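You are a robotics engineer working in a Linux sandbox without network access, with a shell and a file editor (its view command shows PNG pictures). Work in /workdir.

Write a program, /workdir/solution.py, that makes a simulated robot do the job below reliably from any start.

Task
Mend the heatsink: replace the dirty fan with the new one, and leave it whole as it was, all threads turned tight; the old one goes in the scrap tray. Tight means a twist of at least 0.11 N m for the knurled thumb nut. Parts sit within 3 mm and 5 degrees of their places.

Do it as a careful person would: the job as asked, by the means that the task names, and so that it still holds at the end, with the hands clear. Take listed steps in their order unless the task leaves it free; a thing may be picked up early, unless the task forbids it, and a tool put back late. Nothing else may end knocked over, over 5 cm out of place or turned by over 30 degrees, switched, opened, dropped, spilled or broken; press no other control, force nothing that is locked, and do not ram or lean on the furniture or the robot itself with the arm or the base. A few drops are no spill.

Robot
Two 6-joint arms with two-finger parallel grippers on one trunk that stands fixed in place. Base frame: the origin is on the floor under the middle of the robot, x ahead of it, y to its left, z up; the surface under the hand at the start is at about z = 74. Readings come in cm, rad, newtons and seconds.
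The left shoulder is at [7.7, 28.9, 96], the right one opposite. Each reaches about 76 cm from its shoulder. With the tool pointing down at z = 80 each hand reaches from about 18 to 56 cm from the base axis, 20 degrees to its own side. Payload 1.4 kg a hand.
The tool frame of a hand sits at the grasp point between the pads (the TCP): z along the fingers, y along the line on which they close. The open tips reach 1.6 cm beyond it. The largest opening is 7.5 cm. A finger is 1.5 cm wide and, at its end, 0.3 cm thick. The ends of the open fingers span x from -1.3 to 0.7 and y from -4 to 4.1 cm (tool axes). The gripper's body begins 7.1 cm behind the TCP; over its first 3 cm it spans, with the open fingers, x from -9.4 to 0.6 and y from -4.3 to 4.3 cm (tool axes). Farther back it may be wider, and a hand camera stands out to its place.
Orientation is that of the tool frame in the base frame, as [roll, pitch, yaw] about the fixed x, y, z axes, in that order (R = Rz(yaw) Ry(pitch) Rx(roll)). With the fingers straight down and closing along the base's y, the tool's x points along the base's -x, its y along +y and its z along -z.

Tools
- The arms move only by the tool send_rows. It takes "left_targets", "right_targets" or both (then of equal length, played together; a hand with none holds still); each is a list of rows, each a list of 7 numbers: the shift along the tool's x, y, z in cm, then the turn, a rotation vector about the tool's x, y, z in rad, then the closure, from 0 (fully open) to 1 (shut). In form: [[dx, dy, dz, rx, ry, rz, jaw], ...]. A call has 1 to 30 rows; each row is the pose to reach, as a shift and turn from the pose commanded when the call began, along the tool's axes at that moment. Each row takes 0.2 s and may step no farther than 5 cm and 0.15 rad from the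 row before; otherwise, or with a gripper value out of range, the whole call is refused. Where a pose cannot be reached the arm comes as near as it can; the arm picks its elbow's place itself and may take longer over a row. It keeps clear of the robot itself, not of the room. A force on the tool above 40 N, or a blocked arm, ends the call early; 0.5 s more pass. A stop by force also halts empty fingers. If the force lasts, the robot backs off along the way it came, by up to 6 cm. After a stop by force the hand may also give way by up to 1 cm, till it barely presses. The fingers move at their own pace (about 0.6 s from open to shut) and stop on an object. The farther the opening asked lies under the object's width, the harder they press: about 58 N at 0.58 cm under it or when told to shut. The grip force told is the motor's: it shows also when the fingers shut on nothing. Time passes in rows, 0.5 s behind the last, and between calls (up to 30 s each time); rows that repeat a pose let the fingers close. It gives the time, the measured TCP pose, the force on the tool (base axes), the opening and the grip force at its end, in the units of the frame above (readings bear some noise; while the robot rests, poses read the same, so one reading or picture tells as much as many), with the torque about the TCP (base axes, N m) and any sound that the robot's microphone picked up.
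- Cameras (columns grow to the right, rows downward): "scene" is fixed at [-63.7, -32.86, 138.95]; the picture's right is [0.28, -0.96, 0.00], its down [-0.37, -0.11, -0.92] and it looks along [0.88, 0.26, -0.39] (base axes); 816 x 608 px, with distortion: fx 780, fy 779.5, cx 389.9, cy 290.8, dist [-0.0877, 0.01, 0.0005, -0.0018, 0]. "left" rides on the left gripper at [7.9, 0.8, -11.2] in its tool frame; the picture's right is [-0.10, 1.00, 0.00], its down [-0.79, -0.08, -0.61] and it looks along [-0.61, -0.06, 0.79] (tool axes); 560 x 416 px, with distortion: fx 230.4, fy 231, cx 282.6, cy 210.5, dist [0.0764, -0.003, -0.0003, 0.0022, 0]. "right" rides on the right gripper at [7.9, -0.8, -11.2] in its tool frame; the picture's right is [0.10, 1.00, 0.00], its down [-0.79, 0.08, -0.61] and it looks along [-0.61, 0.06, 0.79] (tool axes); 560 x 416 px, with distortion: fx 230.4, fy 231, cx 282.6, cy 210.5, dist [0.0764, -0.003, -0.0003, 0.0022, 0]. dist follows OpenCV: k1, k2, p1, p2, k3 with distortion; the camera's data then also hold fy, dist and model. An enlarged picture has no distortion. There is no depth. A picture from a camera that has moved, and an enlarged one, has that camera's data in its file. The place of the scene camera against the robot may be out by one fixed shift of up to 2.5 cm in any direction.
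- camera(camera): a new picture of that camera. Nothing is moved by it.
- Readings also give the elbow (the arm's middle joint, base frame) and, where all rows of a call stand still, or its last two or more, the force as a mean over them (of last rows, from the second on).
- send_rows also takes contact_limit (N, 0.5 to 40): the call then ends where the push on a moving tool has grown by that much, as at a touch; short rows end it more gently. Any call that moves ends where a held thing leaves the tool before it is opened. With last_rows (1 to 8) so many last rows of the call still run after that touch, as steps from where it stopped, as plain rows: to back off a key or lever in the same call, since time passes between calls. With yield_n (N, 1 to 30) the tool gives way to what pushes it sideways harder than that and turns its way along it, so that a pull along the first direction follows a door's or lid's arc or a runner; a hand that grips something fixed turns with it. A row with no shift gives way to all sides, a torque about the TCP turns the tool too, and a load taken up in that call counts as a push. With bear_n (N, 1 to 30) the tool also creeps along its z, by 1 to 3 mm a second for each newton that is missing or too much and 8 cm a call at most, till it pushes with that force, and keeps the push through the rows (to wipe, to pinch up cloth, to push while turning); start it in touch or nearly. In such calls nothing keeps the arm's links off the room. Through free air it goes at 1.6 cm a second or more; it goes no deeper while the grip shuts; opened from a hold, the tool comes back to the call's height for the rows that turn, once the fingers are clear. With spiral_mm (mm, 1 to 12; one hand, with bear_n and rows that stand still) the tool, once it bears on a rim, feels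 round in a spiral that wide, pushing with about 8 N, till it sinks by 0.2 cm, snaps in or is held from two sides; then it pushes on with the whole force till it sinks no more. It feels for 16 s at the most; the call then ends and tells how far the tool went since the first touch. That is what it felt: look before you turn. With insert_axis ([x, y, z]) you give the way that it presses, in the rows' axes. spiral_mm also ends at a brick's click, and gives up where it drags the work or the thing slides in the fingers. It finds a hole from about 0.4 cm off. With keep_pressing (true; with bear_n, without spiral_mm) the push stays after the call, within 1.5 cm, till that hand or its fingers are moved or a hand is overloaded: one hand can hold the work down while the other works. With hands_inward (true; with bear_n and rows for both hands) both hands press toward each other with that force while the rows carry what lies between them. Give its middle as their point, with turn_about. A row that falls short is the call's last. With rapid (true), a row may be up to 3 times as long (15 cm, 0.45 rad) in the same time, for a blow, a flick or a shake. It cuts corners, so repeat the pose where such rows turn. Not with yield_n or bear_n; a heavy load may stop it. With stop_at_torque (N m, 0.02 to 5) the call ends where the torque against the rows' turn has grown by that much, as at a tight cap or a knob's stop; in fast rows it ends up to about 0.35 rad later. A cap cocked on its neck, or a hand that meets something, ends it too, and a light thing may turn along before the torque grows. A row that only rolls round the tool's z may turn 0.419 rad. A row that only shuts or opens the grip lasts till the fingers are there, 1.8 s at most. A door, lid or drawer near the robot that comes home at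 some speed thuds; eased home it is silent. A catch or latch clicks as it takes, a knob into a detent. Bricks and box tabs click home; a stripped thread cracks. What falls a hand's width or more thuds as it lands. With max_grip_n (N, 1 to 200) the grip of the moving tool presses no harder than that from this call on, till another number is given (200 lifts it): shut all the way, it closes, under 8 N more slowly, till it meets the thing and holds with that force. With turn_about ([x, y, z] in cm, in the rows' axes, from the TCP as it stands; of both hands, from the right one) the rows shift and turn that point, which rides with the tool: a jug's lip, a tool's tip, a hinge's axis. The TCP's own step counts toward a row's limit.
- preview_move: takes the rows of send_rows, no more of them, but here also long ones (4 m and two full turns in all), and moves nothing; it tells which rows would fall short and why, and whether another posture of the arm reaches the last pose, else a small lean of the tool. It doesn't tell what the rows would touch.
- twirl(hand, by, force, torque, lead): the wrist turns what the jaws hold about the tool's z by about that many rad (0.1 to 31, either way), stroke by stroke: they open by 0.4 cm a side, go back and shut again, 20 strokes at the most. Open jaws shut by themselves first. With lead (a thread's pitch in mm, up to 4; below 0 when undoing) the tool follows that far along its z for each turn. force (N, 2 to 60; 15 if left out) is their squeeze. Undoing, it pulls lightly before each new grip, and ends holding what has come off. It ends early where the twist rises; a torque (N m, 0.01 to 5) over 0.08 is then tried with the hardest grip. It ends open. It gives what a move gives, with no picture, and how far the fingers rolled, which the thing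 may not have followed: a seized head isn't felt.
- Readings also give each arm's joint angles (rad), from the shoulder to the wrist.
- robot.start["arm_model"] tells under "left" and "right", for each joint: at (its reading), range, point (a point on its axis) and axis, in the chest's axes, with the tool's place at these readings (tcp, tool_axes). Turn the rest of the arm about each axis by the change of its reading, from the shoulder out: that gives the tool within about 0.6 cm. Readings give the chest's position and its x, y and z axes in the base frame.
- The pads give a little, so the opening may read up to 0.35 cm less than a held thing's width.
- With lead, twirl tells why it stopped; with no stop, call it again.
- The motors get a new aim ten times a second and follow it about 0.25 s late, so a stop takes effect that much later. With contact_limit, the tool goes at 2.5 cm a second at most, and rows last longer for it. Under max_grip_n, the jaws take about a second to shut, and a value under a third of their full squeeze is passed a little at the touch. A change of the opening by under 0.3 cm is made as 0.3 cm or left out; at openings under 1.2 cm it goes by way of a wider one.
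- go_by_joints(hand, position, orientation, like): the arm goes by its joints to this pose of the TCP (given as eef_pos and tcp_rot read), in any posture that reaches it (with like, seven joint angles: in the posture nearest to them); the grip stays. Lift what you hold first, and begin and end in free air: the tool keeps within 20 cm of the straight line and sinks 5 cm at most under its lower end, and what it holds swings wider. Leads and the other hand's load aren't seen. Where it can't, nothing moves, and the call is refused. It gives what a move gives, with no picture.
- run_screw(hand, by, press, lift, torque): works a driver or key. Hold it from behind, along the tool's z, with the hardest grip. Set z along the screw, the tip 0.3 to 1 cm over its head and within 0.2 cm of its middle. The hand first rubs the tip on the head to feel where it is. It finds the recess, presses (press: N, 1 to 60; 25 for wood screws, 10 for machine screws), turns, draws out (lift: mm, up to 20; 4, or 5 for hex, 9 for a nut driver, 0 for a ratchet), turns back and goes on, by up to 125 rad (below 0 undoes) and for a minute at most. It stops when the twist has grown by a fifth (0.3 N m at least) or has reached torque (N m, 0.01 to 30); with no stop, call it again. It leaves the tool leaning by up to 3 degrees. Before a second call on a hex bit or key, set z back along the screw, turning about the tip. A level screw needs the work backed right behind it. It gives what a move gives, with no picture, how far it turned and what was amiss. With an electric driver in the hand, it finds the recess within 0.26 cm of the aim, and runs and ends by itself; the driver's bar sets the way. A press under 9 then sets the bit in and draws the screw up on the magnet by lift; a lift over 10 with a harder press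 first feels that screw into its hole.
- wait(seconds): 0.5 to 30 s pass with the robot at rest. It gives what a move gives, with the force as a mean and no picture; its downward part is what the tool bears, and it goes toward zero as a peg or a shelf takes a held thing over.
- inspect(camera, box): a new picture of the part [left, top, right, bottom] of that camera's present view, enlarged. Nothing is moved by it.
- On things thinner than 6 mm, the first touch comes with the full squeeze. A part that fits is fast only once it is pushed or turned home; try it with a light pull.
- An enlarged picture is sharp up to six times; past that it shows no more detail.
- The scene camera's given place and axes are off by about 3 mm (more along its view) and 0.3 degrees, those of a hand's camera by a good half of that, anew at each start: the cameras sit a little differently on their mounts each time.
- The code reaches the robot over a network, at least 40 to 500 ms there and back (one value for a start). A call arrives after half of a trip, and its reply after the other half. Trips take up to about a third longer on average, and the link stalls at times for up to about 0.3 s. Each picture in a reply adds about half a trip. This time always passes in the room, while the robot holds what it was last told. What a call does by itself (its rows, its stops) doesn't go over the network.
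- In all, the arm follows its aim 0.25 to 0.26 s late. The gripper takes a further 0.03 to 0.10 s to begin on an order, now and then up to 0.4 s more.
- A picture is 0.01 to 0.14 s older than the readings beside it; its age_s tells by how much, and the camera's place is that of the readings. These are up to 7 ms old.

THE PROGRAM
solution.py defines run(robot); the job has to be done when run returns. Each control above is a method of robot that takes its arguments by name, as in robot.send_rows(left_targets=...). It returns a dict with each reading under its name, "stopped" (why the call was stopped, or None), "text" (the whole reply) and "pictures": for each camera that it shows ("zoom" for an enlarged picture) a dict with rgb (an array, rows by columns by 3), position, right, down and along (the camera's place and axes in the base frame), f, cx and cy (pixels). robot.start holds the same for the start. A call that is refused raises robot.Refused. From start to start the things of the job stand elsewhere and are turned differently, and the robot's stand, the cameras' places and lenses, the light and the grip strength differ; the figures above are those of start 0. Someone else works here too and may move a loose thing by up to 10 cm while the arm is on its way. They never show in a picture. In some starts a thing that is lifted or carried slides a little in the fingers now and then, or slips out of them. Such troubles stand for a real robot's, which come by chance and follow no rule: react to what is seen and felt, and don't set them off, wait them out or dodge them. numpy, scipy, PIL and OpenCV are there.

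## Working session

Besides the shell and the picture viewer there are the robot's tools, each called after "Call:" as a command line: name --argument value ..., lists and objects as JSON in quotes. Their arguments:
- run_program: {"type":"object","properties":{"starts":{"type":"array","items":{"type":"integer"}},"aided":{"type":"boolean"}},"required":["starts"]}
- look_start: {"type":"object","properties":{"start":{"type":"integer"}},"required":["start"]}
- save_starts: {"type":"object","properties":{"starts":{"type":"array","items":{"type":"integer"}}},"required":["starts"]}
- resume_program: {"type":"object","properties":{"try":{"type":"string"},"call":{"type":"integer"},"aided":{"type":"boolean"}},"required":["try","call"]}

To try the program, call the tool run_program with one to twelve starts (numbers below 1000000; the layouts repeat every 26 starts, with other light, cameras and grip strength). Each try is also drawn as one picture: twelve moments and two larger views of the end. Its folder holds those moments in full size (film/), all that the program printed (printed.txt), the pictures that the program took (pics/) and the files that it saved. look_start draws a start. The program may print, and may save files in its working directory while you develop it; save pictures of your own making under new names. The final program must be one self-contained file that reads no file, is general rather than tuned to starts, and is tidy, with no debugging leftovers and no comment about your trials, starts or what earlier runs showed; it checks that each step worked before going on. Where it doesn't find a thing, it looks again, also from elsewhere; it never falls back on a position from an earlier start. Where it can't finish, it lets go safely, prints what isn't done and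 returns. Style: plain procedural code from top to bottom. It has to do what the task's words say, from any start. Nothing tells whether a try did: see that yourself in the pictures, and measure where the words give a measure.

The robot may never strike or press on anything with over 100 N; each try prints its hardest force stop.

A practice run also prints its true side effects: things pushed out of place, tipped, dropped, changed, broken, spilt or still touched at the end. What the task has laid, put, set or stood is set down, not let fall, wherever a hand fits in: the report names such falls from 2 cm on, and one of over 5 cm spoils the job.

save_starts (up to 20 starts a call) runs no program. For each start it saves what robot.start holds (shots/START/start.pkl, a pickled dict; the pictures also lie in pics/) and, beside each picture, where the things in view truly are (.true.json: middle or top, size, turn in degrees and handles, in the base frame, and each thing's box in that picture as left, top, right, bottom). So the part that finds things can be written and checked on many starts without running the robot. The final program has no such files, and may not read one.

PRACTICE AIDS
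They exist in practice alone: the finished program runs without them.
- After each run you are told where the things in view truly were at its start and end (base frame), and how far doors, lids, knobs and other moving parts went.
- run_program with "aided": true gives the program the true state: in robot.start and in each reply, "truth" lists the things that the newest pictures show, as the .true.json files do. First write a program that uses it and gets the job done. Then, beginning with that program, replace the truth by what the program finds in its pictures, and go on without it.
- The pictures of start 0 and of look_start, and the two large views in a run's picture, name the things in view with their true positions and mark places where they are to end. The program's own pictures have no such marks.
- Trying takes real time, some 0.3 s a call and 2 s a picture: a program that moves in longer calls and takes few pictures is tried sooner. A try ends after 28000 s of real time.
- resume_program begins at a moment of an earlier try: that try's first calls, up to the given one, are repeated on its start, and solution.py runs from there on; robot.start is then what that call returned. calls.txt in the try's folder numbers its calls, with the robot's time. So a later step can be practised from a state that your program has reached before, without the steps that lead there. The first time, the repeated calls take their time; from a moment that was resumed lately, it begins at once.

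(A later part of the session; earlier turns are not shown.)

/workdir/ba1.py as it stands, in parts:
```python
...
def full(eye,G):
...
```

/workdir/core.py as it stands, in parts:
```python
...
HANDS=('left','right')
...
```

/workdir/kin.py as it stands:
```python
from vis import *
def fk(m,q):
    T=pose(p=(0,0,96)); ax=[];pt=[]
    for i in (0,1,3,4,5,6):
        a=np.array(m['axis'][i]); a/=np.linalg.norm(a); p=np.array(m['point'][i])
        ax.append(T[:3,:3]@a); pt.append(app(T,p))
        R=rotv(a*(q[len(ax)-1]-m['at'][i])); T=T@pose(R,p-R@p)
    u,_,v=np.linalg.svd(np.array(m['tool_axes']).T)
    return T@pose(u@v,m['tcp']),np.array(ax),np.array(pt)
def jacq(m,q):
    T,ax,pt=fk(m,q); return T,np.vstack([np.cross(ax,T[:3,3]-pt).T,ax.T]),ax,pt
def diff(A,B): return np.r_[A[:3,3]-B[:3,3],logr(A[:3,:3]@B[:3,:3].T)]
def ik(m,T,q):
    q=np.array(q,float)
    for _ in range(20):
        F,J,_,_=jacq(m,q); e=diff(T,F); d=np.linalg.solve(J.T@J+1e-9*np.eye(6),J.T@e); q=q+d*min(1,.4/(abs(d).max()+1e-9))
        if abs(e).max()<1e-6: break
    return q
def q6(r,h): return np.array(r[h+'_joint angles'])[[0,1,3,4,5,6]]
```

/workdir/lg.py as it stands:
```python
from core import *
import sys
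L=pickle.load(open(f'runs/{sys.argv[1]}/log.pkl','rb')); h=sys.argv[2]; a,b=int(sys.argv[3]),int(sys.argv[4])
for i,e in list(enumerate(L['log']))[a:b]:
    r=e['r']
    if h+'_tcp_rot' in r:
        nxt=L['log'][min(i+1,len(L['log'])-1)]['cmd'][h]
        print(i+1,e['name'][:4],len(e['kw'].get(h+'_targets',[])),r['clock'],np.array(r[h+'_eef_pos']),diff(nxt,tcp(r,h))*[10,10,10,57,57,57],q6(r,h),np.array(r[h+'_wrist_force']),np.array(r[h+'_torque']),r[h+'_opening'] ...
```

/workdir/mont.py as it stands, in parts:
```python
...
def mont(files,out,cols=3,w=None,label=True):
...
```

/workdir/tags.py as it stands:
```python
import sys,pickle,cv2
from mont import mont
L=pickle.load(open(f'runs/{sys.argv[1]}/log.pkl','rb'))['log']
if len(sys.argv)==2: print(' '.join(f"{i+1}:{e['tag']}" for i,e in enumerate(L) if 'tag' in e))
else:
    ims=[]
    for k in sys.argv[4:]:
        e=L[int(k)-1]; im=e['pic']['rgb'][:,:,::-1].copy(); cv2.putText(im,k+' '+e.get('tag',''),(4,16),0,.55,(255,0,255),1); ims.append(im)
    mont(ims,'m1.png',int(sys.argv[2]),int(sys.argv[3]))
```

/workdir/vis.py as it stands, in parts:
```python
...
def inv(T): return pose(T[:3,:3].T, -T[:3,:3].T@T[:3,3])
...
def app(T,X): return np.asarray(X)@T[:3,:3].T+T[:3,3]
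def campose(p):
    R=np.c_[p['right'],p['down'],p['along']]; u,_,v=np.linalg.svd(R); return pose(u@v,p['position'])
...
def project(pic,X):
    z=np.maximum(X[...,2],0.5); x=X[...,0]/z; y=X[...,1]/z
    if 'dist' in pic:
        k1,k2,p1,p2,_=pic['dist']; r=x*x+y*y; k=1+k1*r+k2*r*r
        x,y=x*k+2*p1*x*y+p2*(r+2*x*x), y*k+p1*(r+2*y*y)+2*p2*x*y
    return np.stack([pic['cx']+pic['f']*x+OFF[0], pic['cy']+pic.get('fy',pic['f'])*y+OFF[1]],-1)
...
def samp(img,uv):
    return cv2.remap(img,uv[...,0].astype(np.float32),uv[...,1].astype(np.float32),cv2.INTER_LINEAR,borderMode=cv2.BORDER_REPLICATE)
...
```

```bash
cd /workdir; python3 tags.py 019_start1; python3 lg.py 019_start1 left 188 218; python3 lg.py 019_start1 right 188 218 | head -30; cat mont.py
```

```text
17:nutstud 38:nutstud 60:nutstud 79:nutstud 95:nuthand 98:nuthand 101:nuthand 103:nuthand 106:nuttable 109:nuttable 111:nuttable 117:nutstud 139:nutstud 160:nutstud 182:nutstud 199:nuthand 202:nuthand 205:nuthand 207:nuthand 210:nuttable 213:nuttable 215:nuttable 217:nuttable 221:guard stack 223:guard stack 232:guard gripped 235:guard hand 237:guard hand 242:guard rest 244:guard rest 248:filter stack 250:filter stack 259:filter gripped 262:filter hand 264:filter hand 269:filter rest 271:filter rest 275:dirty fan stack 277:dirty fan stack 286:dirty fan gripped 289:dirty fan hand 291:dirty fan hand 296:dirty fan rest 298:dirty fan rest 302:new table 304:new table 310:new hand 313:new hand
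189 send 2 436.6 [48.79 12.31 86.54] [-0.16  0.11 -3.78  0.13  0.03 -0.36] [ 0.38  0.77  1.19  1.18  1.29 -1.78] [-0.1  0.1  0.6] [0.02 0.   0.04] 3.55 
190 send 1 438.4 [48.87 12.25 86.4 ] [-0.96  0.71 -2.38  0.25  0.21 -0.03] [ 0.38  0.77  1.2   1.17  1.29 -1.79] [ 0.7 -0.4  0.4] [0.06 0.12 0.  ] 1.66 
191 send 26 444.4 [48.72 12.   86.68] [-2.42  0.76 -1.85 -0.19  0.35  0.12] [0.37 0.78 1.17 1.18 1.75 1.7 ] [ 6.3 -1.4  2. ] [-0.04  0.11 -0.06] 1.66 
192 send 1 445.4 [48.67 12.01 86.65] [-1.92  0.66 -1.55 -0.21  0.29  0.11] [0.37 0.78 1.17 1.18 1.75 1.7 ] [ 0.4 -0.3 -0.6] [ 0.   -0.01 -0.01] 3.55 
193 send 28 451.8 [48.85 12.35 88.02] [-0.69 -0.18 -1.57  0.08  0.03 -0.33] [ 0.38  0.76  1.15  1.23  1.29 -1.78] [-4.9  1.  -0.7] [ 0.02 -0.06  0.03] 3.55 
194 send 5 453.4 [48.75 12.29 86.7 ] [ 0.31  0.32 -1.98  0.05 -0.03 -0.2 ] [ 0.38  0.77  1.19  1.18  1.3  -1.78] [ 0.4 -0.1  0.7] [0.01 0.02 0.02] 3.55 
196 send 1 455.7 [48.79 12.28 86.41] [-0.09  0.42  0.92 -0.02 -0.12  0.  ] [ 0.38  0.78  1.19  1.18  1.3  -1.78] [ 1.5 -0.2  0.4] [-0.01 -0.03 -0.03] 0.0 
197 send 26 461.6 [48.56 11.83 86.74] [-0.91  2.33 -2.14  0.32  0.28  0.56] [0.37 0.77 1.18 1.18 1.74 1.7 ] [-6.6  2.2 -0.4] [-0.01  0.   -0.04] 0.0 
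198 send 5 463.2 [48.49 11.87 87.89] [-0.22  2.04  1.26  0.13 -0.    0.33] [0.37 0.77 1.14 1.23 1.75 1.7 ] [-0.9  1.  -1. ] [-0.04 -0.01 -0.02] 0.0 
200 send 9 465.6 [48.4  12.26 87.37] [ 0.16  0.57  2.68 -0.2  -0.21 -0.46] [0.38 0.71 1.27 0.92 1.64 0.48] [ 5.3 -2.   0.7] [0.05 0.05 0.05] 0.0 
203 send 9 468.3 [48.82 12.19 87.77] [-2.17  1.85 -1.44 -0.05  0.36 -0.39] [ 0.39  0.71  1.26  0.95  1.38 -0.71] [ 2.2 -0.6 -1. ] [-0.04  0.05  0.05] 0.0 
206 send 18 472.8 [44.46 18.23 79.24] [-1.59  1.73 -3.75  0.26  0.22  0.51] [0.27 0.61 1.79 0.48 1.61 0.36] [0.5 0.1 0.9] [ 0.01  0.07 -0.01] 0.0 
208 send 9 475.3 [44.44 18.2  77.12] [-1.74  2.11 -3.96  0.28  0.28  0.46] [0.28 0.66 1.81 0.41 1.61 0.37] [-0.4  0.7  1.3] [ 0.01  0.05 -0.06] 0.0 
209 send 1 476.4 [44.41 18.25 77.01] [-1.44  1.61 -2.86  0.3   0.05  0.23] [0.27 0.66 1.81 0.42 1.61 0.37] [ 0.8 -1.3  1. ] [0.06 0.09 0.01] 3.59 
211 send 3 477.7 [44.21 18.24 79.56] [ 1.06  1.6   3.01  0.06 -0.52  0.16] [0.28 0.61 1.78 0.51 1.61 0.37] [-0.1  0.1 -1.3] [-0.02 -0.06 -0.03] 3.59 
212 send 11 480.5 [44.49 18.5  83.09] [-0.19  0.17  2.48 -0.4  -0.15 -0.44] [ 0.28  0.54  1.74  0.62  1.44 -0.47] [ 1.7 -0.9 -1.5] [0.05 0.02 0.  ] 3.59 
214 send 17 484.7 [44.4  17.99 82.43] [-0.54  2.19 -1.44  0.4   0.27  0.47] [0.27 0.57 1.7  0.75 1.74 1.23] [-1.8  0.5  0.3] [-0.01 -0.04 -0.02] 3.59 
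216 send 11 487.6 [44.54 18.3  80.64] [-2.18  0.98 -2.8   0.08  0.28 -0.1 ] [0.27 0.58 1.77 0.53 1.62 0.37] [-0.1  0.6  1.5] [0.02 0.02 0.04] 3.59 
218 send 17 492.8 [48.36  9.08 89.46] [ 0.21 -0.87 -2.56 -0.1  -0.26 -0.53] [ 0.41  0.47  1.64  0.47  1.34 -0.35] [ 2.5 -0.9  1.2] [0.05 0.04 0.02] 7.51 
189 send 0 436.6 [ 27.05 -37.14 102.02] [-0.5   1.4  -0.2   0.09 -0.    0.02] [-0.27 -0.02  1.69  1.48  1.57 -0.27] [-0.1  0.  -0.1] [ 0.    0.   -0.03] 7.51 
190 send 0 438.4 [ 27.05 -37.14 102.02] [-0.5   1.4  -0.2   0.09 -0.    0.02] [-0.27 -0.02  1.69  1.48  1.57 -0.27] [-0.3 -0.8 -0.3] [ 0.   -0.02 -0.02] 7.51 
191 send 0 444.4 [ 27.05 -37.14 102.02] [-0.5   1.4  -0.2   0.09 -0.    0.02] [-0.27 -0.02  1.69  1.48  1.57 -0.27] [0.1 0.2 0.1] [ 0.01  0.03 -0.07] 7.51 
192 send 0 445.4 [ 27.05 -37.14 102.02] [-0.5   1.4  -0.2   0.09 -0.    0.02] [-0.27 -0.02  1.69  1.48  1.57 -0.27] [-0.4 -0.1  0.5] [-0.05  0.03  0.  ] 7.51 
193 send 0 451.8 [ 27.05 -37.14 102.02] [-0.5   1.4  -0.2   0.09 -0.    0.02] [-0.27 -0.02  1.69  1.48  1.57 -0.27] [ 1.   0.3 -0.7] [ 0.    0.   -0.02] 7.51 
194 send 0 453.4 [ 27.05 -37.14 102.02] [-0.5   1.4  -0.2   0.09 -0.    0.02] [-0.27 -0.02  1.69  1.48  1.57 -0.27] [-0.5  0.5  0.5] [ 0.    0.   -0.03] 7.51 
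196 send 0 455.7 [ 27.05 -37.14 102.02] [-0.5   1.4  -0.2   0.09 -0.    0.02] [-0.27 -0.02  1.69  1.48  1.57 -0.27] [ 0.3  1.5 -0.2] [-0.03 -0.01  0.01] 7.51 
197 send 0 461.6 [ 27.05 -37.14 102.02] [-0.5   1.4  -0.2   0.09 -0.    0.02] [-0.27 -0.02  1.69  1.48  1.57 -0.27] [ 0.4 -0.5  0.4] [-0.03  0.01  0.  ] 7.51 
198 send 0 463.2 [ 27.05 -37.14 102.02] [-0.5   1.4  -0.2   0.09 -0.    0.02] [-0.27 -0.02  1.69  1.48  1.57 -0.27] [-1.   0.   0.7] [-0.02  0.   -0.01] 7.51 
200 send 0 465.6 [ 27.05 -37.14 102.02] [-0.5   1.4  -0.2   0.09 -0.    0.02] [-0.27 -0.02  1.69  1.48  1.57 -0.27] [-0.3  0.5  0.4] [-0.05 -0.01  0.  ] 7.51 
203 send 0 468.3 [ 27.05 -37.14 102.02] [-0.5   1.4  -0.2   0.09 -0.    0.02] [-0.27 -0.02  1.69  1.48  1.57 -0.27] [0.1 1.4 0.2] [ 0.    0.   -0.03] 7.51 
206 send 0 472.8 [ 27.05 -37.13 102.02] [-0.5   1.3  -0.2   0.09 -0.    0.02] [-0.27 -0.02  1.69  1.48  1.57 -0.27] [ 0.2 -0.7  0.4] [-0.01 -0.01  0.04] 7.51 
208 send 0 475.3 [ 27.05 -37.14 102.02] [-0.5   1.4  -0.2   0.09 -0.    0.02] [-0.27 -0.02  1.69  1.48  1.57 -0.27] [-1.1  0.  -0.5] [ 0.   -0.05 -0.04] 7.51 
209 send 0 476.4 [ 27.05 -37.14 102.02] [-0.5   1.4  -0.2   0.09 -0.    0.02] [-0.27 -0.02  1.69  1.48  1.57 -0.27] [-1.2 -0.1  0. ] [ 0.02  0.   -0.03] 7.51 
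211 send 0 477.7 [ 27.05 -37.14 102.01] [-0.5   1.4  -0.1   0.09 -0.    0.02] [-0.27 -0.02  1.69  1.48  1.57 -0.27] [0.1 0.5 0.6] [0.01 0.02 0.  ] 7.51 
212 send 0 480.5 [ 27.05 -37.14 102.01] [-0.5   1.4  -0.1   0.09 -0.    0.02] [-0.27 -0.02  1.69  1.48  1.57 -0.27] [ 0.2  0.8 -0.3] [ 0.01 -0.01  0.02] 7.51 
214 send 0 484.7 [ 27.05 -37.14 102.01] [-0.5   1.4  -0.1   0.09 -0.    0.02] [-0.27 -0.02  1.69  1.48  1.57 -0.27] [ 0.3  1.  -0.9] [-0.02 -0.04 -0.02] 7.51 
216 send 0 487.6 [ 27.05 -37.14 102.01] [-0.5   1.4  -0.1   0.09 -0.    0.02] [-0.27 -0.02  1.69  1.48  1.57 -0.27] [0.1 0.6 0.8] [-0.01 -0.02  0.01] 7.51 
218 send 0 492.8 [ 27.05 -37.14 102.01] [-0.5   1.4  -0.1   0.09 -0.    0.02] [-0.27 -0.02  1.69  1.48  1.57 -0.27] [-0.5  0.3 -0.4] [-0.01  0.03  0.02] 7.51 
import sys,cv2,numpy as np
def mont(files,out,cols=3,w=None,label=True):
    ims=[cv2.imread(f) if isinstance(f,str) else f for f in files]
    if w: ims=[cv2.resize(i,(w,int(i.shape[0]*w/i.shape[1])),interpolation=cv2.INTER_AREA if w<i.shape[1] else cv2.INTER_CUBIC) for i in ims]
    H=max(i.shape[0] for i in ims);W=max(i.shape[1] for i in ims)
    rows=(len(ims)+cols-1)//cols
    o=np.zeros((rows*H,cols*W,3),np.uint8)
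    for k,i in enumerate(ims):
        y,x=k//cols*H,k%cols*W
        o[y:y+i.shape[0],x:x+i.shape[1]]=i
        if label and isinstance(files[k],str): cv2.putText(o,files[k].replace('runs/','').replace('pics/','')[-40:],(x+3,y+14),0,0.45,(255,0,255),1)
    cv2.imwrite(out,o)
if __name__=='__main__':
    mont(sys.argv[4:],sys.argv[1],int(sys.argv[2]),int(sys.argv[3]) or None)
```

```bash
cd /workdir; ls runs/019_start1 runs/019_start20; cat runs/019_start1/printed.txt; cat runs/019_start20/printed.txt; python3 lg.py 019_start20 left 270 400
```

```text
runs/019_start1:
bare.pkl
calls.txt
film
film.png
hover.pkl
log.pkl
nutsoff.pkl
pics
printed.txt
solution.py

runs/019_start20:
calls.txt
film
film.png
log.pkl
nutsoff.pkl
pics
printed.txt
solution.py
mount left [-0.12 -0.13  0.41 -0.17  0.02  0.03] 0.8905109489051095
see [-0.14  3.1  -2.69  3.25  1.06  1.55]
see [-0.5   0.45  0.22  0.42  0.26  0.03]
see [ 0.67 -0.93  0.19 -0.08  0.04  0.05]
see [-0.23  1.59 -1.97  0.07  0.16 -0.02]
plan 0.8 left 13 [-90.]
[([48.8, 12.7, 84.1], -135.0, 0), ([39.0, 13.1, 75.0], -66.0, 0)]
plan 0.5 left 13 [8.]
[([48.2, 9.2, 84.7], 66.0, 90), ([39.0, 13.1, 75.0], -66.0, 0)]
checkpoint nutsoff 217
plan 1.7 left 31 [-45. -45.]
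guard 5.59 [-0.87  0.46 -1.79]
None [([48.5, 9.3, 84.9], -135.0, 0)] [([48.8, 9.2, 81.0], -135.0, 0)]
[([46.9, -11.3, 75.4], -135.0, 0)]
plan 0.1 left 8 [-45. -45.]
filter 5.96 [-1.19 -0.64 -1.41]
None [([48.8, 9.1, 85.4], -135.0, 0)] [([48.8, 9.2, 81.0], -135.0, 0)]
[([41.3, -5.8, 75.5], -135.0, 0)]
plan 1.5 left 24 [-45. -45.]
dirty fan 5.96 [ 0.77  0.7  -0.22]
None [([48.6, 9.2, 85.6], -135.0, 1)] [([48.6, 9.2, 85.6], -135.0, 1)]
[([60.4, 23.4, 75.6], -135.0, 0)]
checkpoint bare 298
plan 0.3 left 8 [279. -45.]
5.96
[([48.7, 8.8, 86.3], 44.0, 0)]
checkpoint hover 313
75 left hand would fall short: row 10, 11, 12, 13, 14, 15, 16, 17, 18, 19, 20 (row 10: the arm would meet the robot's body; short by 0.7 cm and 0.0 rad; no clear posture reaches the last pose from here; it does with the tool turned by [0.052, 0.524, 0.0
78 left hand would fall short: row 19, 20 (row 19: the arm would meet the robot's body; short by 0.4 cm and 0.0 rad; no clear posture reaches the last pose from here; it does with the tool turned by [-0.332, 0.401, -0.017] rad about the base axes)
81 left hand would fall short: row 19, 20 (row 19: the arm would meet the robot's body; short by 0.6 cm and 0.0 rad; no clear posture reaches the last pose from here)
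84 left hand would fall short: row 19, 20 (row 19: the arm would meet the robot's body; short by 0.5 cm and 0.0 rad; no clear posture reaches the last pose from here)
87 left hand would fall short: row 19, 20 (row 19: the arm would meet the robot's body; short by 0.4 cm and 0.0 rad; no clear posture reaches the last pose from here)
mount right [ 0.01 -0.02  0.13  0.07  0.    0.07] 0.8285714285714286
see [-1.65 -2.55 -0.76  0.5   0.54  2.28]
see [-1.58  1.73 -0.29  0.49  0.67  0.14]
see [ 2.64  0.61 -0.05 -0.27  0.86  0.06]
see [-2.96 -0.56  0.68 -0.11 -0.47  0.18]
plan 0.3 right 13 [39.]
[([45.3, -5.0, 84.1], -135.0, 0), ([35.6, -4.8, 75.0], 14.0, 0)]
plan 0.4 right 13 [48.]
[([41.3, 0.8, 75.0], 14.0, 0), ([35.6, -4.8, 75.0], 14.0, 0)]
checkpoint nutsoff 220
plan 0.4 right 8 [45. 45.]
guard 5.57 [-0.3  -1.45 -1.15]
None [([45.3, -8.5, 84.9], -135.0, 0)] [([45.3, -8.5, 81.0], -135.0, 0)]
[([43.5, -28.7, 75.5], -135.0, 3)]
plan 0.3 right 8 [45. 45.]
filter 5.97 [ 0.37 -0.13 -0.63]
None [([45.2, -8.5, 84.8], -135.0, 0)] [([45.3, -8.5, 81.0], -135.0, 0)]
[([37.5, -23.4, 75.5], -136.0, 0)]
plan 1.2 left 24 [-45. -45.]
mount left [-0.03 -0.22 -0.3  -0.07 -0.14 -0.02] 0.6906474820143885
see [-7.53 -2.23  8.89 -1.61 -3.11  3.3 ]
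see None
see [-1.02  0.82  0.02 -0.71 -0.52  0.3 ]
see [0.53 0.94 0.65 0.03 0.18 0.05]
Traceback (most recent call last):
  File "solution.py", line 275, in run
    try: main(robot)
         ~~~~^^^^^^^
  File "solution.py", line 319, in main
    travel(arm,G(12.5-zb),0); see_sink(arm); shots(arm,on_sink(0,0,9),y0,tilt,name+' stack'); see_sink(arm); move(arm,G(),.4); see_sink(arm); settle(arm,G(),.05); e=diff(where(arm),G())*10
                                                                                                                                              ~~~~~~^^^^^^^^^^^^^
  File "solution.py", line 215, in settle
    assert np.linalg.norm(e[:3])<1.2
           ^^^^^^^^^^^^^^^^^^^^^^^^^
AssertionError
271 send 0 613.8 [ 26.96  37.17 101.98] [ 0.4  -1.7   0.2  -0.09 -0.   -0.09] [-0.28 -0.02  1.69  1.47  1.57 -0.27] [-0.2 -0.1 -0.5] [-0.01 -0.02 -0.02] 7.51 
273 send 0 617.4 [ 26.96  37.17 101.98] [ 0.4  -1.7   0.2  -0.09 -0.   -0.09] [-0.28 -0.02  1.69  1.47  1.57 -0.27] [0.1 0.9 1.1] [ 0.02 -0.01  0.  ] 7.51 
274 send 0 618.5 [ 26.96  37.17 101.98] [ 0.4  -1.7   0.2  -0.09 -0.   -0.09] [-0.28 -0.02  1.69  1.47  1.57 -0.27] [ 1.5  0.4 -0.1] [ 0.02 -0.02 -0.02] 7.51 
275 send 0 620.0 [ 26.96  37.17 101.98] [ 0.4  -1.7   0.2  -0.09 -0.   -0.09] [-0.28 -0.02  1.69  1.47  1.57 -0.27] [-0.4  0.3 -0.7] [ 0.04  0.01 -0.02] 7.51 
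276 send 0 623.0 [ 26.96  37.17 101.98] [ 0.4  -1.7   0.2  -0.09 -0.   -0.09] [-0.28 -0.02  1.69  1.47  1.57 -0.27] [-0.7 -0.2 -1. ] [0.03 0.   0.  ] 7.51 
278 send 0 627.5 [ 26.96  37.17 101.98] [ 0.4  -1.7   0.2  -0.09 -0.   -0.09] [-0.28 -0.02  1.69  1.47  1.57 -0.27] [-1.   0.4 -0.1] [-0.01 -0.01 -0.03] 7.51 
280 send 0 630.8 [ 26.96  37.17 101.98] [ 0.4  -1.7   0.2  -0.02 -0.   -0.09] [-0.28 -0.02  1.69  1.47  1.57 -0.27] [-0.1  0.  -0.1] [0.   0.   0.01] 7.51 
282 send 0 637.7 [ 26.96  37.17 101.98] [ 0.4  -1.7   0.2  -0.02 -0.   -0.09] [-0.28 -0.02  1.69  1.47  1.57 -0.27] [-0.7  0.4  0.5] [ 0.01 -0.02 -0.02] 7.51 
283 send 30 644.7 [41.44  0.71 94.64] [ 1.61 -1.85  0.3   0.1  -0.18 -0.31] [0.7  0.45 1.43 0.78 1.6  0.07] [-2.3  1.2 -0.5] [ 0.01  0.06 -0.01] 7.51 
284 send 7 646.8 [44.86 -7.48 93.06] [-0.01 -1.5  -3.59  0.2   0.1  -0.45] [0.77 0.69 1.15 0.7  1.57 0.01] [ 1.  -0.8  0.7] [0.04 0.03 0.04] 7.51 
287 send 14 650.0 [44.53 -7.19 91.44] [ 12.97  -5.31 -12.59  20.56   2.3  -45.8 ] [ 0.74  1.17  0.26  1.38  1.4  -0.35] [ 0.5 -0.7 -0.4] [ 0.06  0.05 -0.02] 7.51 
289 send 21 655.5 [44.93 -7.7  92.37] [  5.96  -1.59 -18.66  22.39   2.64 -45.6 ] [0.62 0.74 1.16 0.9  1.35 1.81] [ 3.4 -1.1  0.2] [0.03 0.   0.03] 7.51 
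291 send 25 657.4 [44.92 -7.58 93.09] [   5.56    1.85  -51.84   37.9   -55.62 -105.25] [0.62 0.59 1.45 0.62 1.33 2.05] [ 1.5 -1.4  0.5] [ 0.02 -0.02 -0.03] 7.51 
293 send 30 658.9 [44.91 -7.39 93.16] [  4.5   -2.71 -20.32  28.21 -15.68 -76.45] [0.62 0.59 1.45 0.62 1.31 2.05] [ 0.9 -0.3  0.1] [ 0.02 -0.01  0.01] 7.51 
294 send 7 661.0 [45.13 -8.38 91.45] [  4.95   8.54 -27.69  28.65 -16.16 -76.42] [0.7  0.67 1.3  0.64 1.59 1.37] [ 0.1  0.8 -0.3] [-0.01  0.05 -0.01] 7.51 
296 send 25 663.4 [45.42 -7.99 92.05] [   2.      4.96  -47.7    40.08  -29.92 -110.92] [0.7  0.57 1.49 0.55 1.58 2.05] [ 1.  -1.5  0.1] [ 0.03  0.04 -0.03] 7.51 
299 send 14 667.5 [ 46.67 -10.88  89.11] [ -12.22   35.    -72.65   40.31  -30.16 -109.84] [0.73 0.71 1.39 0.5  1.6  2.05] [-1.6  1.   0.3] [0.01 0.03 0.02] 7.51 
```

```bash
cd /workdir; python3 - <<'E'
import pickle
L=pickle.load(open('runs/019_start20/log.pkl','rb'))['log']
for i in (287,289,291,294):
    r=L[i-1]['r']; print(i,[k for k in r if k not in ('text',)]); print([l for l in r['text'].split('\n') if 'reach' in l or 'short' in l or 'stop' in l])
E
python3 tags.py 019_start1 5 380 275 277 286 289 291 296 298 302 304 310 313 210 213 221 223
```

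```text
287 ['stopped', 'clock', 'left_eef_pos', 'left_tcp_rot', 'left_wrist_force', 'left_torque', 'left_opening', 'left_finger_force', 'left_joint angles', 'left_elbow', 'left hand out of reach, approached as far as the arm can', 'right_eef_pos', 'right_tcp_rot', 'right_wrist_force', 'right_torque', 'right_opening', 'right_finger_force', 'right_joint angles', 'right_elbow', "left joints allow a turn about the tool's z of", 'chest position', 'chest axes', 'truth', 'pictures']
["left hand out of reach, approached as far as the arm can: row 7 (row 7: the arm can't take that pose from this posture; short by 0.2 cm and 0.105 rad)"]
289 ['stopped', 'clock', 'left_eef_pos', 'left_tcp_rot', 'left_wrist_force', 'left_torque', 'left_opening', 'left_finger_force', 'left_joint angles', 'left_elbow', 'right_eef_pos', 'right_tcp_rot', 'right_wrist_force', 'right_torque', 'right_opening', 'right_finger_force', 'right_joint angles', 'right_elbow', "left joints allow a turn about the tool's z of", 'chest position', 'chest axes', 'truth', 'pictures']
[]
291 ['stopped', 'clock', 'left_eef_pos', 'left_tcp_rot', 'left_wrist_force', 'left_torque', 'left_opening', 'left_finger_force', 'left_joint angles', 'left_elbow', 'left hand out of reach, approached as far as the arm can', 'right_eef_pos', 'right_tcp_rot', 'right_wrist_force', 'right_torque', 'right_opening', 'right_finger_force', 'right_joint angles', 'right_elbow', "left joints allow a turn about the tool's z of", 'chest position', 'chest axes', 'truth', 'pictures']
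['left hand out of reach, approached as far as the arm can: row 3 (row 3: joint 6 at its end (1 is at the shoulder); short by 0.3 cm and 0.14 rad)']
294 ['stopped', 'clock', 'left_eef_pos', 'left_tcp_rot', 'left_wrist_force', 'left_torque', 'left_opening', 'left_finger_force', 'left_joint angles', 'left_elbow', 'right_eef_pos', 'right_tcp_rot', 'right_wrist_force', 'right_torque', 'right_opening', 'right_finger_force', 'right_joint angles', 'right_elbow', "left joints allow a turn about the tool's z of", 'chest position', 'chest axes', 'truth', 'pictures']
[]
```

View /workdir/m1.png

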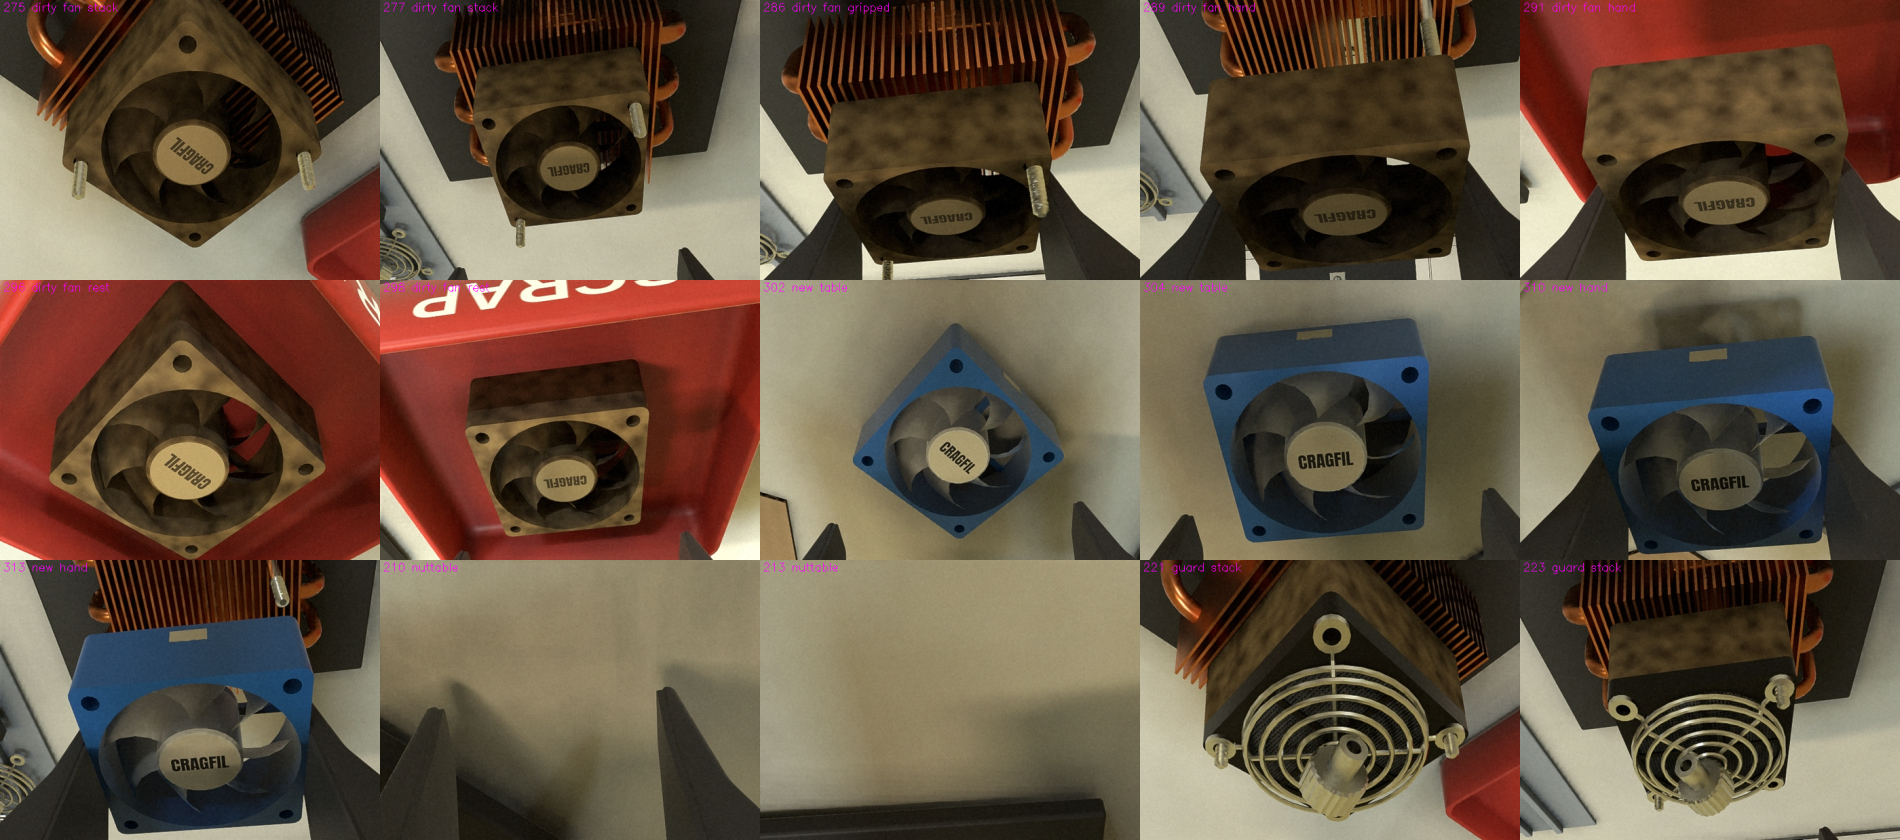

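```bash
cd /workdir; cat ba1.py | head -45; python3 tags.py 019_start1 5 380 232 235 237 242 244 248 250 259 262 264 269 271 17 95 109; python3 - <<'E'
import pickle
L=pickle.load(open('runs/019_start1/log.pkl','rb'))
for i in (232,237,17,95,310): p=L['log'][i-1]['pic']; print(p['rgb'].shape,p['f'],L['log'][i-1]['kw'])
print(L['start']['arm_model']['left']['range'])
E
```

```text
from vis import *
import vis,pickle
from scipy.optimize import least_squares
from mont import mont
np.set_printoptions(precision=3,suppress=True,linewidth=200)
G=dict(h=1.0,z0=.4,a=8,b=6.5,ze=9.14,ro=.465,ri=.21,rn=.9,zn=11.1,zr=9.45,r1=.58,r2=1.12,r3=1.65,r4=2.2,ox=0,oy=0)
def full(eye,G):
    E=[]
    a,b=G['a'],G['b']
    for o,t,d,l in (((1,0,0),(0,1,0),a,6.5),((-1,0,0),(0,1,0),a,6.5),((0,1,0),(1,0,0),b,8),((0,-1,0),(1,0,0),b,8)):
        o,t=np.array(o),np.array(t); c=o*d+[0,0,G['z0'] if eye@o>d else G['h']]
        E.append(line(c-t*(l-.4),c+t*(l-.4),o,1,50))
    E=np.vstack(E); v=~hidden(E[:,:3],eye,[((-4.2,-4,1),(4.2,4,6)),((-3.5,-3.5,1),(3.5,3.5,11.3))])
    F=np.vstack([circle((x,-x,G['ze']),G[k],p,16) for x in (-2.5,2.5) for k,p in (('ro',-1),('ri',1))])
    w=(F[:,9]==1)|(((eye-F[:,:3])*F[:,6:9]).sum(1)<1)
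    N=np.vstack([circle((x,x,G['zn']),G['rn'],0,30) for x in (-2.5,2.5)]); u=((eye-N[:,:3])*N[:,6:9]).sum(1)<0
    A=np.vstack([E,F,N]); return np.c_[A,np.arange(len(A))],np.r_[v,w,u]
def model(eye):
    A,v=full(eye,G); return A[v]
if __name__=='__main__':
  views=[]
  for s in (3,29,10):
    L=pickle.load(open(f'runs/005_start{s}/log.pkl','rb')); C=pickle.load(open(f'cal{s}.pkl','rb'))
    for i,(e,c) in enumerate(zip(L[1:],C)):
        if c[1]['frac']>.85: views.append(dict(s=s,i=i,pic=e['zoom']['pictures']['zoom'],T=c[0]))
  keys=['h','z0','a','b','ze','ro','ri','rn','zn','ox','oy']; sig=np.array([1,1,.002,.05,.05,1,1,1,.05,3,3])
  g0=np.array([G[k] for k in keys])
  for it in range(8):
    Hs=np.diag(1/sig**2)*.04; bs=Hs@(g0-np.array([G[k] for k in keys])); rs=[]
    for v in views:
        v['T'],q=refine(v['pic'],v['T'],model,ranges=(7,5,3,2,1.5) if it<3 else (2,1.5)); v['q']=q
        if q['frac']<.7: continue
        m=q['inl']; idx=q['E'][m,10].astype(int); eye=inv(v['T'])[:3,3]; n=q['nrm'][m]
        f=lambda G:(( q['q'][m]-project(v['pic'],app(v['T'],full(eye,G)[0][idx,:3]))-[G['ox']-OX[0],G['oy']-OX[1]])*n).sum(1)
        OX=[G['ox'],G['oy']]; r=f(G); Jg=np.stack([(r-f({**G,k:G[k]+1e-4}))/1e-4 for k in keys],1); Jp=jac(v['pic'],v['T'],q['E'][m,:3],n)
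        P=np.eye(len(r))-Jp@np.linalg.solve(Jp.T@Jp+np.eye(6)*1e-3,Jp.T); Hs+=Jg.T@P@Jg; bs+=Jg.T@P@r; rs.append(r)
    Hs[-1,-1]+=1e6;Hs[-2,-2]+=1e6
    dx=np.linalg.solve(Hs,bs)
    for k,d in zip(keys,dx): G[k]+=d
    print(len(rs),np.concatenate(rs).std(),{k:round(float(G[k]),3) for k in keys})
  pickle.dump((G,[{k:v[k] for k in ('s','i','T','q')} for v in views]),open('ba1.pkl','wb'))
(414, 560, 3) 702.9 {'camera': 'left', 'box': [193, 102, 379, 239]}
(414, 560, 3) 737.5 {'camera': 'left', 'box': [189, 119, 366, 237]}
(414, 560, 3) 1045.0 {'camera': 'left', 'box': [242, 136, 323, 228]}
(414, 560, 3) 1082.3 {'camera': 'left', 'box': [245, 132, 321, 221]}
(414, 560, 3) 694.9 {'camera': 'left', 'box': [195, 108, 361, 247]}
[[-2.58309, 3.01942], [-1.53589, 2.05949], [0.0, 0.0], [0.03491, 3.05433], [-1.53589, 1.53589], [0.03491, 3.10669], [-2.05949, 2.05949]]
```

View /workdir/m1.png

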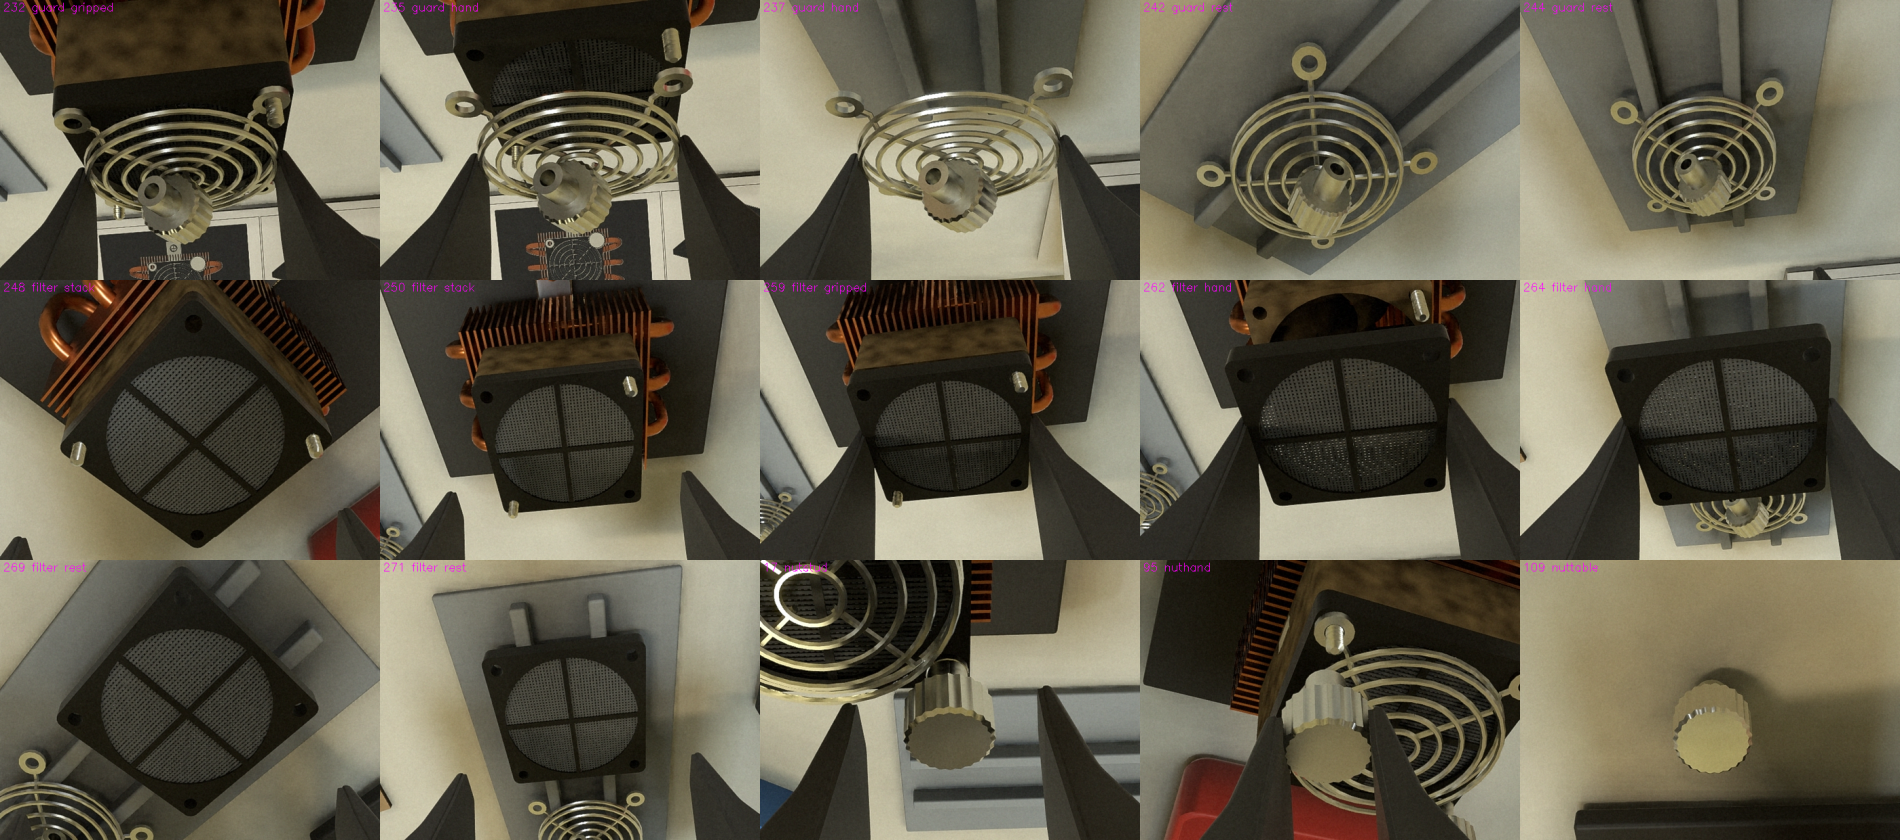

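```bash
cd /workdir; ls shots/0 shots/0/pics; python3 - <<'E'
from core import *
from mont import mont
ims=[]
for s in (0,1,5,18):
    r=pickle.load(open(f'shots/{s}/start.pkl','rb'))
    for h in HANDS:
        pic=r['pictures'][h]; T=campose(pic)
        xs=np.arange(75,10,-.15); ys=np.arange(45,-45,-.15)
        P=np.stack([*np.meshgrid(xs,ys,indexing='ij'),np.full((len(xs),len(ys)),74.)],-1)
        X=app(inv(T),P); uv=project(pic,X); o=samp(pic['rgb'],uv); ok=(uv[...,0]>0)&(uv[...,0]<560)&(uv[...,1]>0)&(uv[...,1]<416)&(X[...,2]>1)
        ims.append((o*ok[...,None])[:,:,::-1].copy())
mont(ims,'m1.png',4,480)
E
```

```text
shots/0:
pics
start.pkl

shots/0/pics:
000_left.json
000_left.png
000_left.true.json
000_right.json
000_right.png
000_right.true.json
000_scene.json
000_scene.png
000_scene.true.json
```

View /workdir/m1.png

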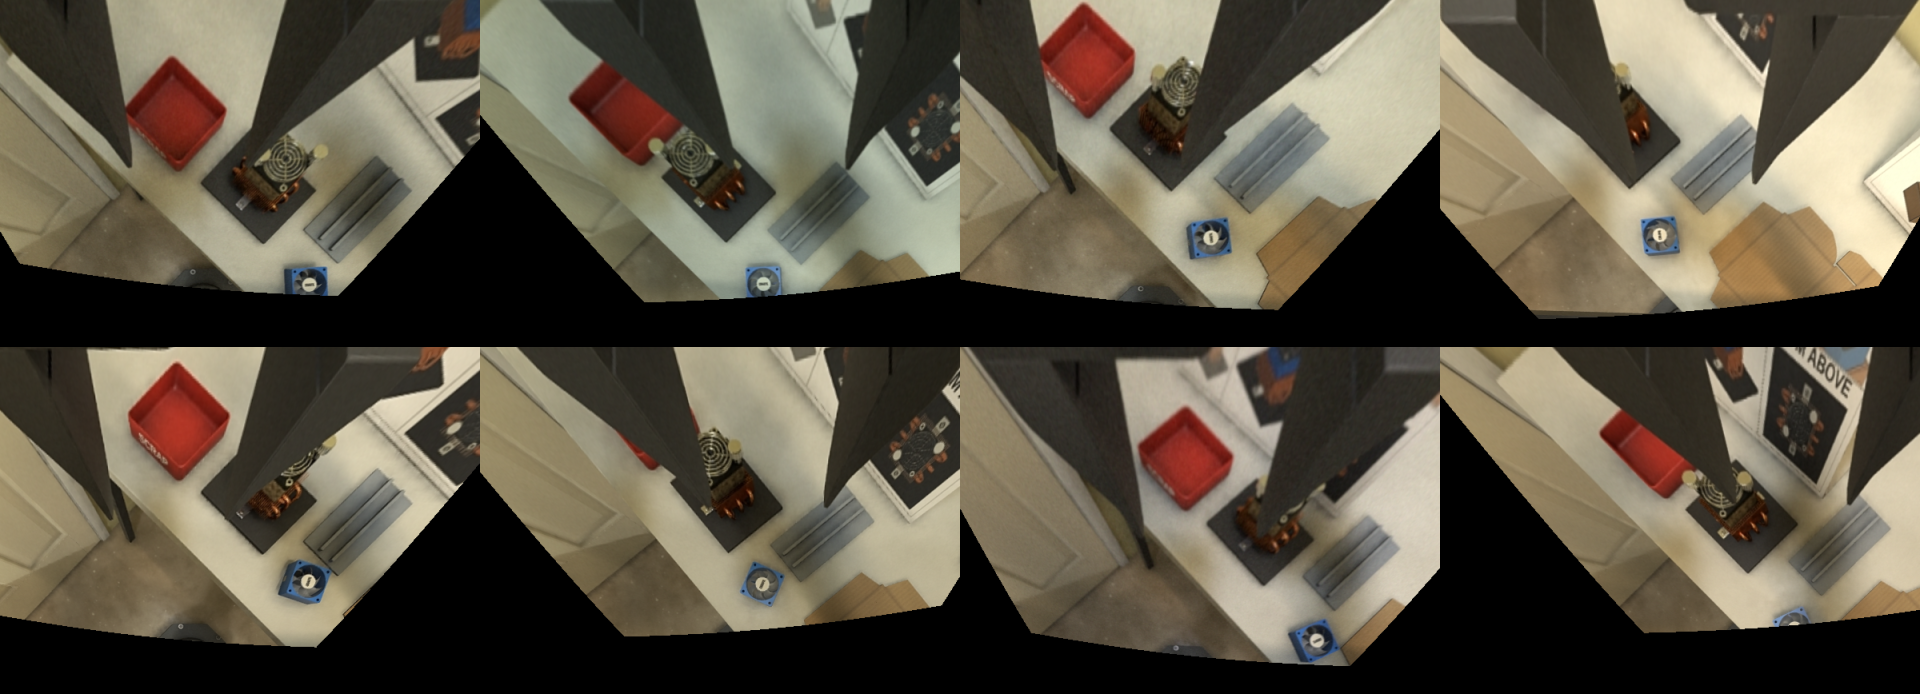

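View /workdir/start0/pics/000_scene.png

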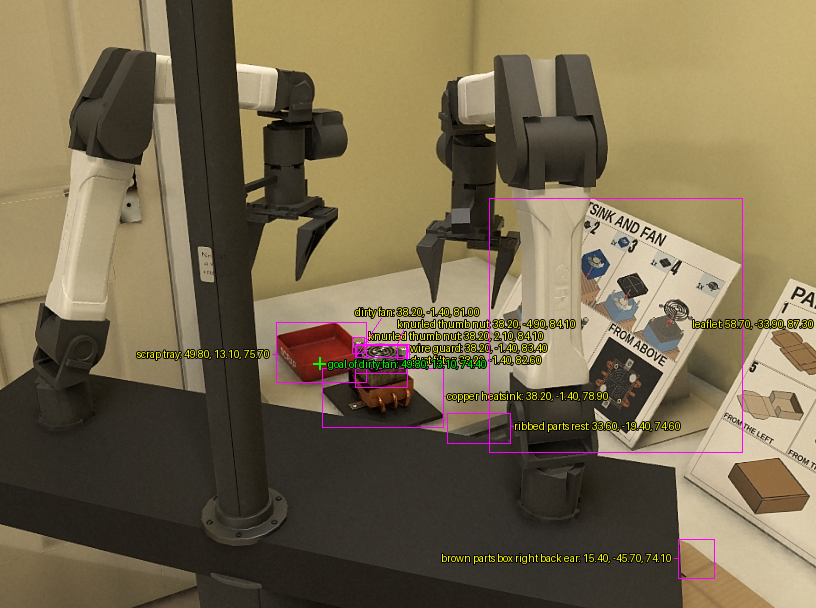

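```bash
cd /workdir; python3 tags.py 017_start3; python3 tags.py 018_start3; python3 tags.py 019_start20; python3 tags.py 019_start20 3 620 $(python3 tags.py 019_start20 | grep -oE "[0-9]+:(guard (gripped|hand|rest)|filter hand)" | cut -d: -f1 | head -6 | tr '\n' ' ')
```

```text
88:nuthand 92:nuthand 95:nuttable 97:nuttable 99:nuttable 101:nuttable 183:nuthand 187:nuthand 190:nuttable 192:nuttable 194:nuttable 196:nuttable
5:wire guard stack 7:wire guard stack 9:wire guard stack 11:wire guard stack 13:wire guard stack 22:wire guard gripped 24:wire guard hand 30:wire guard hover 32:wire guard peck 39:wire guard hover 41:wire guard peck 48:wire guard hover 50:wire guard peck 57:wire guard hover 59:wire guard peck 66:wire guard hover 68:wire guard peck 73:wire guard hand 76:wire guard rest 79:wire guard rest 81:wire guard rest 83:wire guard rest 85:wire guard rest 87:wire guard rest 93:dust filter stack 95:dust filter stack 97:dust filter stack 99:dust filter stack 101:dust filter stack 110:dust filter gripped 112:dust filter hand 118:dust filter hover 120:dust filter peck 127:dust filter hover 129:dust filter peck 136:dust filter hover 138:dust filter peck 144:dust filter hover 146:dust filter peck 153:dust filter hover 155:dust filter peck 160:dust filter hand 163:dust filter rest 166:dust filter rest 168:dust filter rest 170:dust filter rest 172:dust filter rest 174:dust filter rest 178:dirty stack 180:dirty stack 182:dirty stack 184:dirty stack 186:dirty stack
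18:nutstud 39:nutstud 62:nutstud 81:nutstud 97:nuthand 100:nuthand 103:nuthand 105:nuthand 108:nuttable 111:nuttable 113:nuttable 115:nuttable 121:nutstud 142:nutstud 164:nutstud 184:nutstud 202:nuthand 205:nuthand 208:nuthand 210:nuthand 213:nuttable 216:nuttable 218:nuttable 220:nuttable 224:guard stack 226:guard stack 228:guard stack 237:guard gripped 240:guard hand 242:guard hand 247:guard rest 249:guard rest 251:guard rest 255:filter stack 257:filter stack 259:filter stack 267:filter gripped 270:filter hand 272:filter hand 277:filter rest 279:filter rest 281:filter rest 297:dirty fan stack
```

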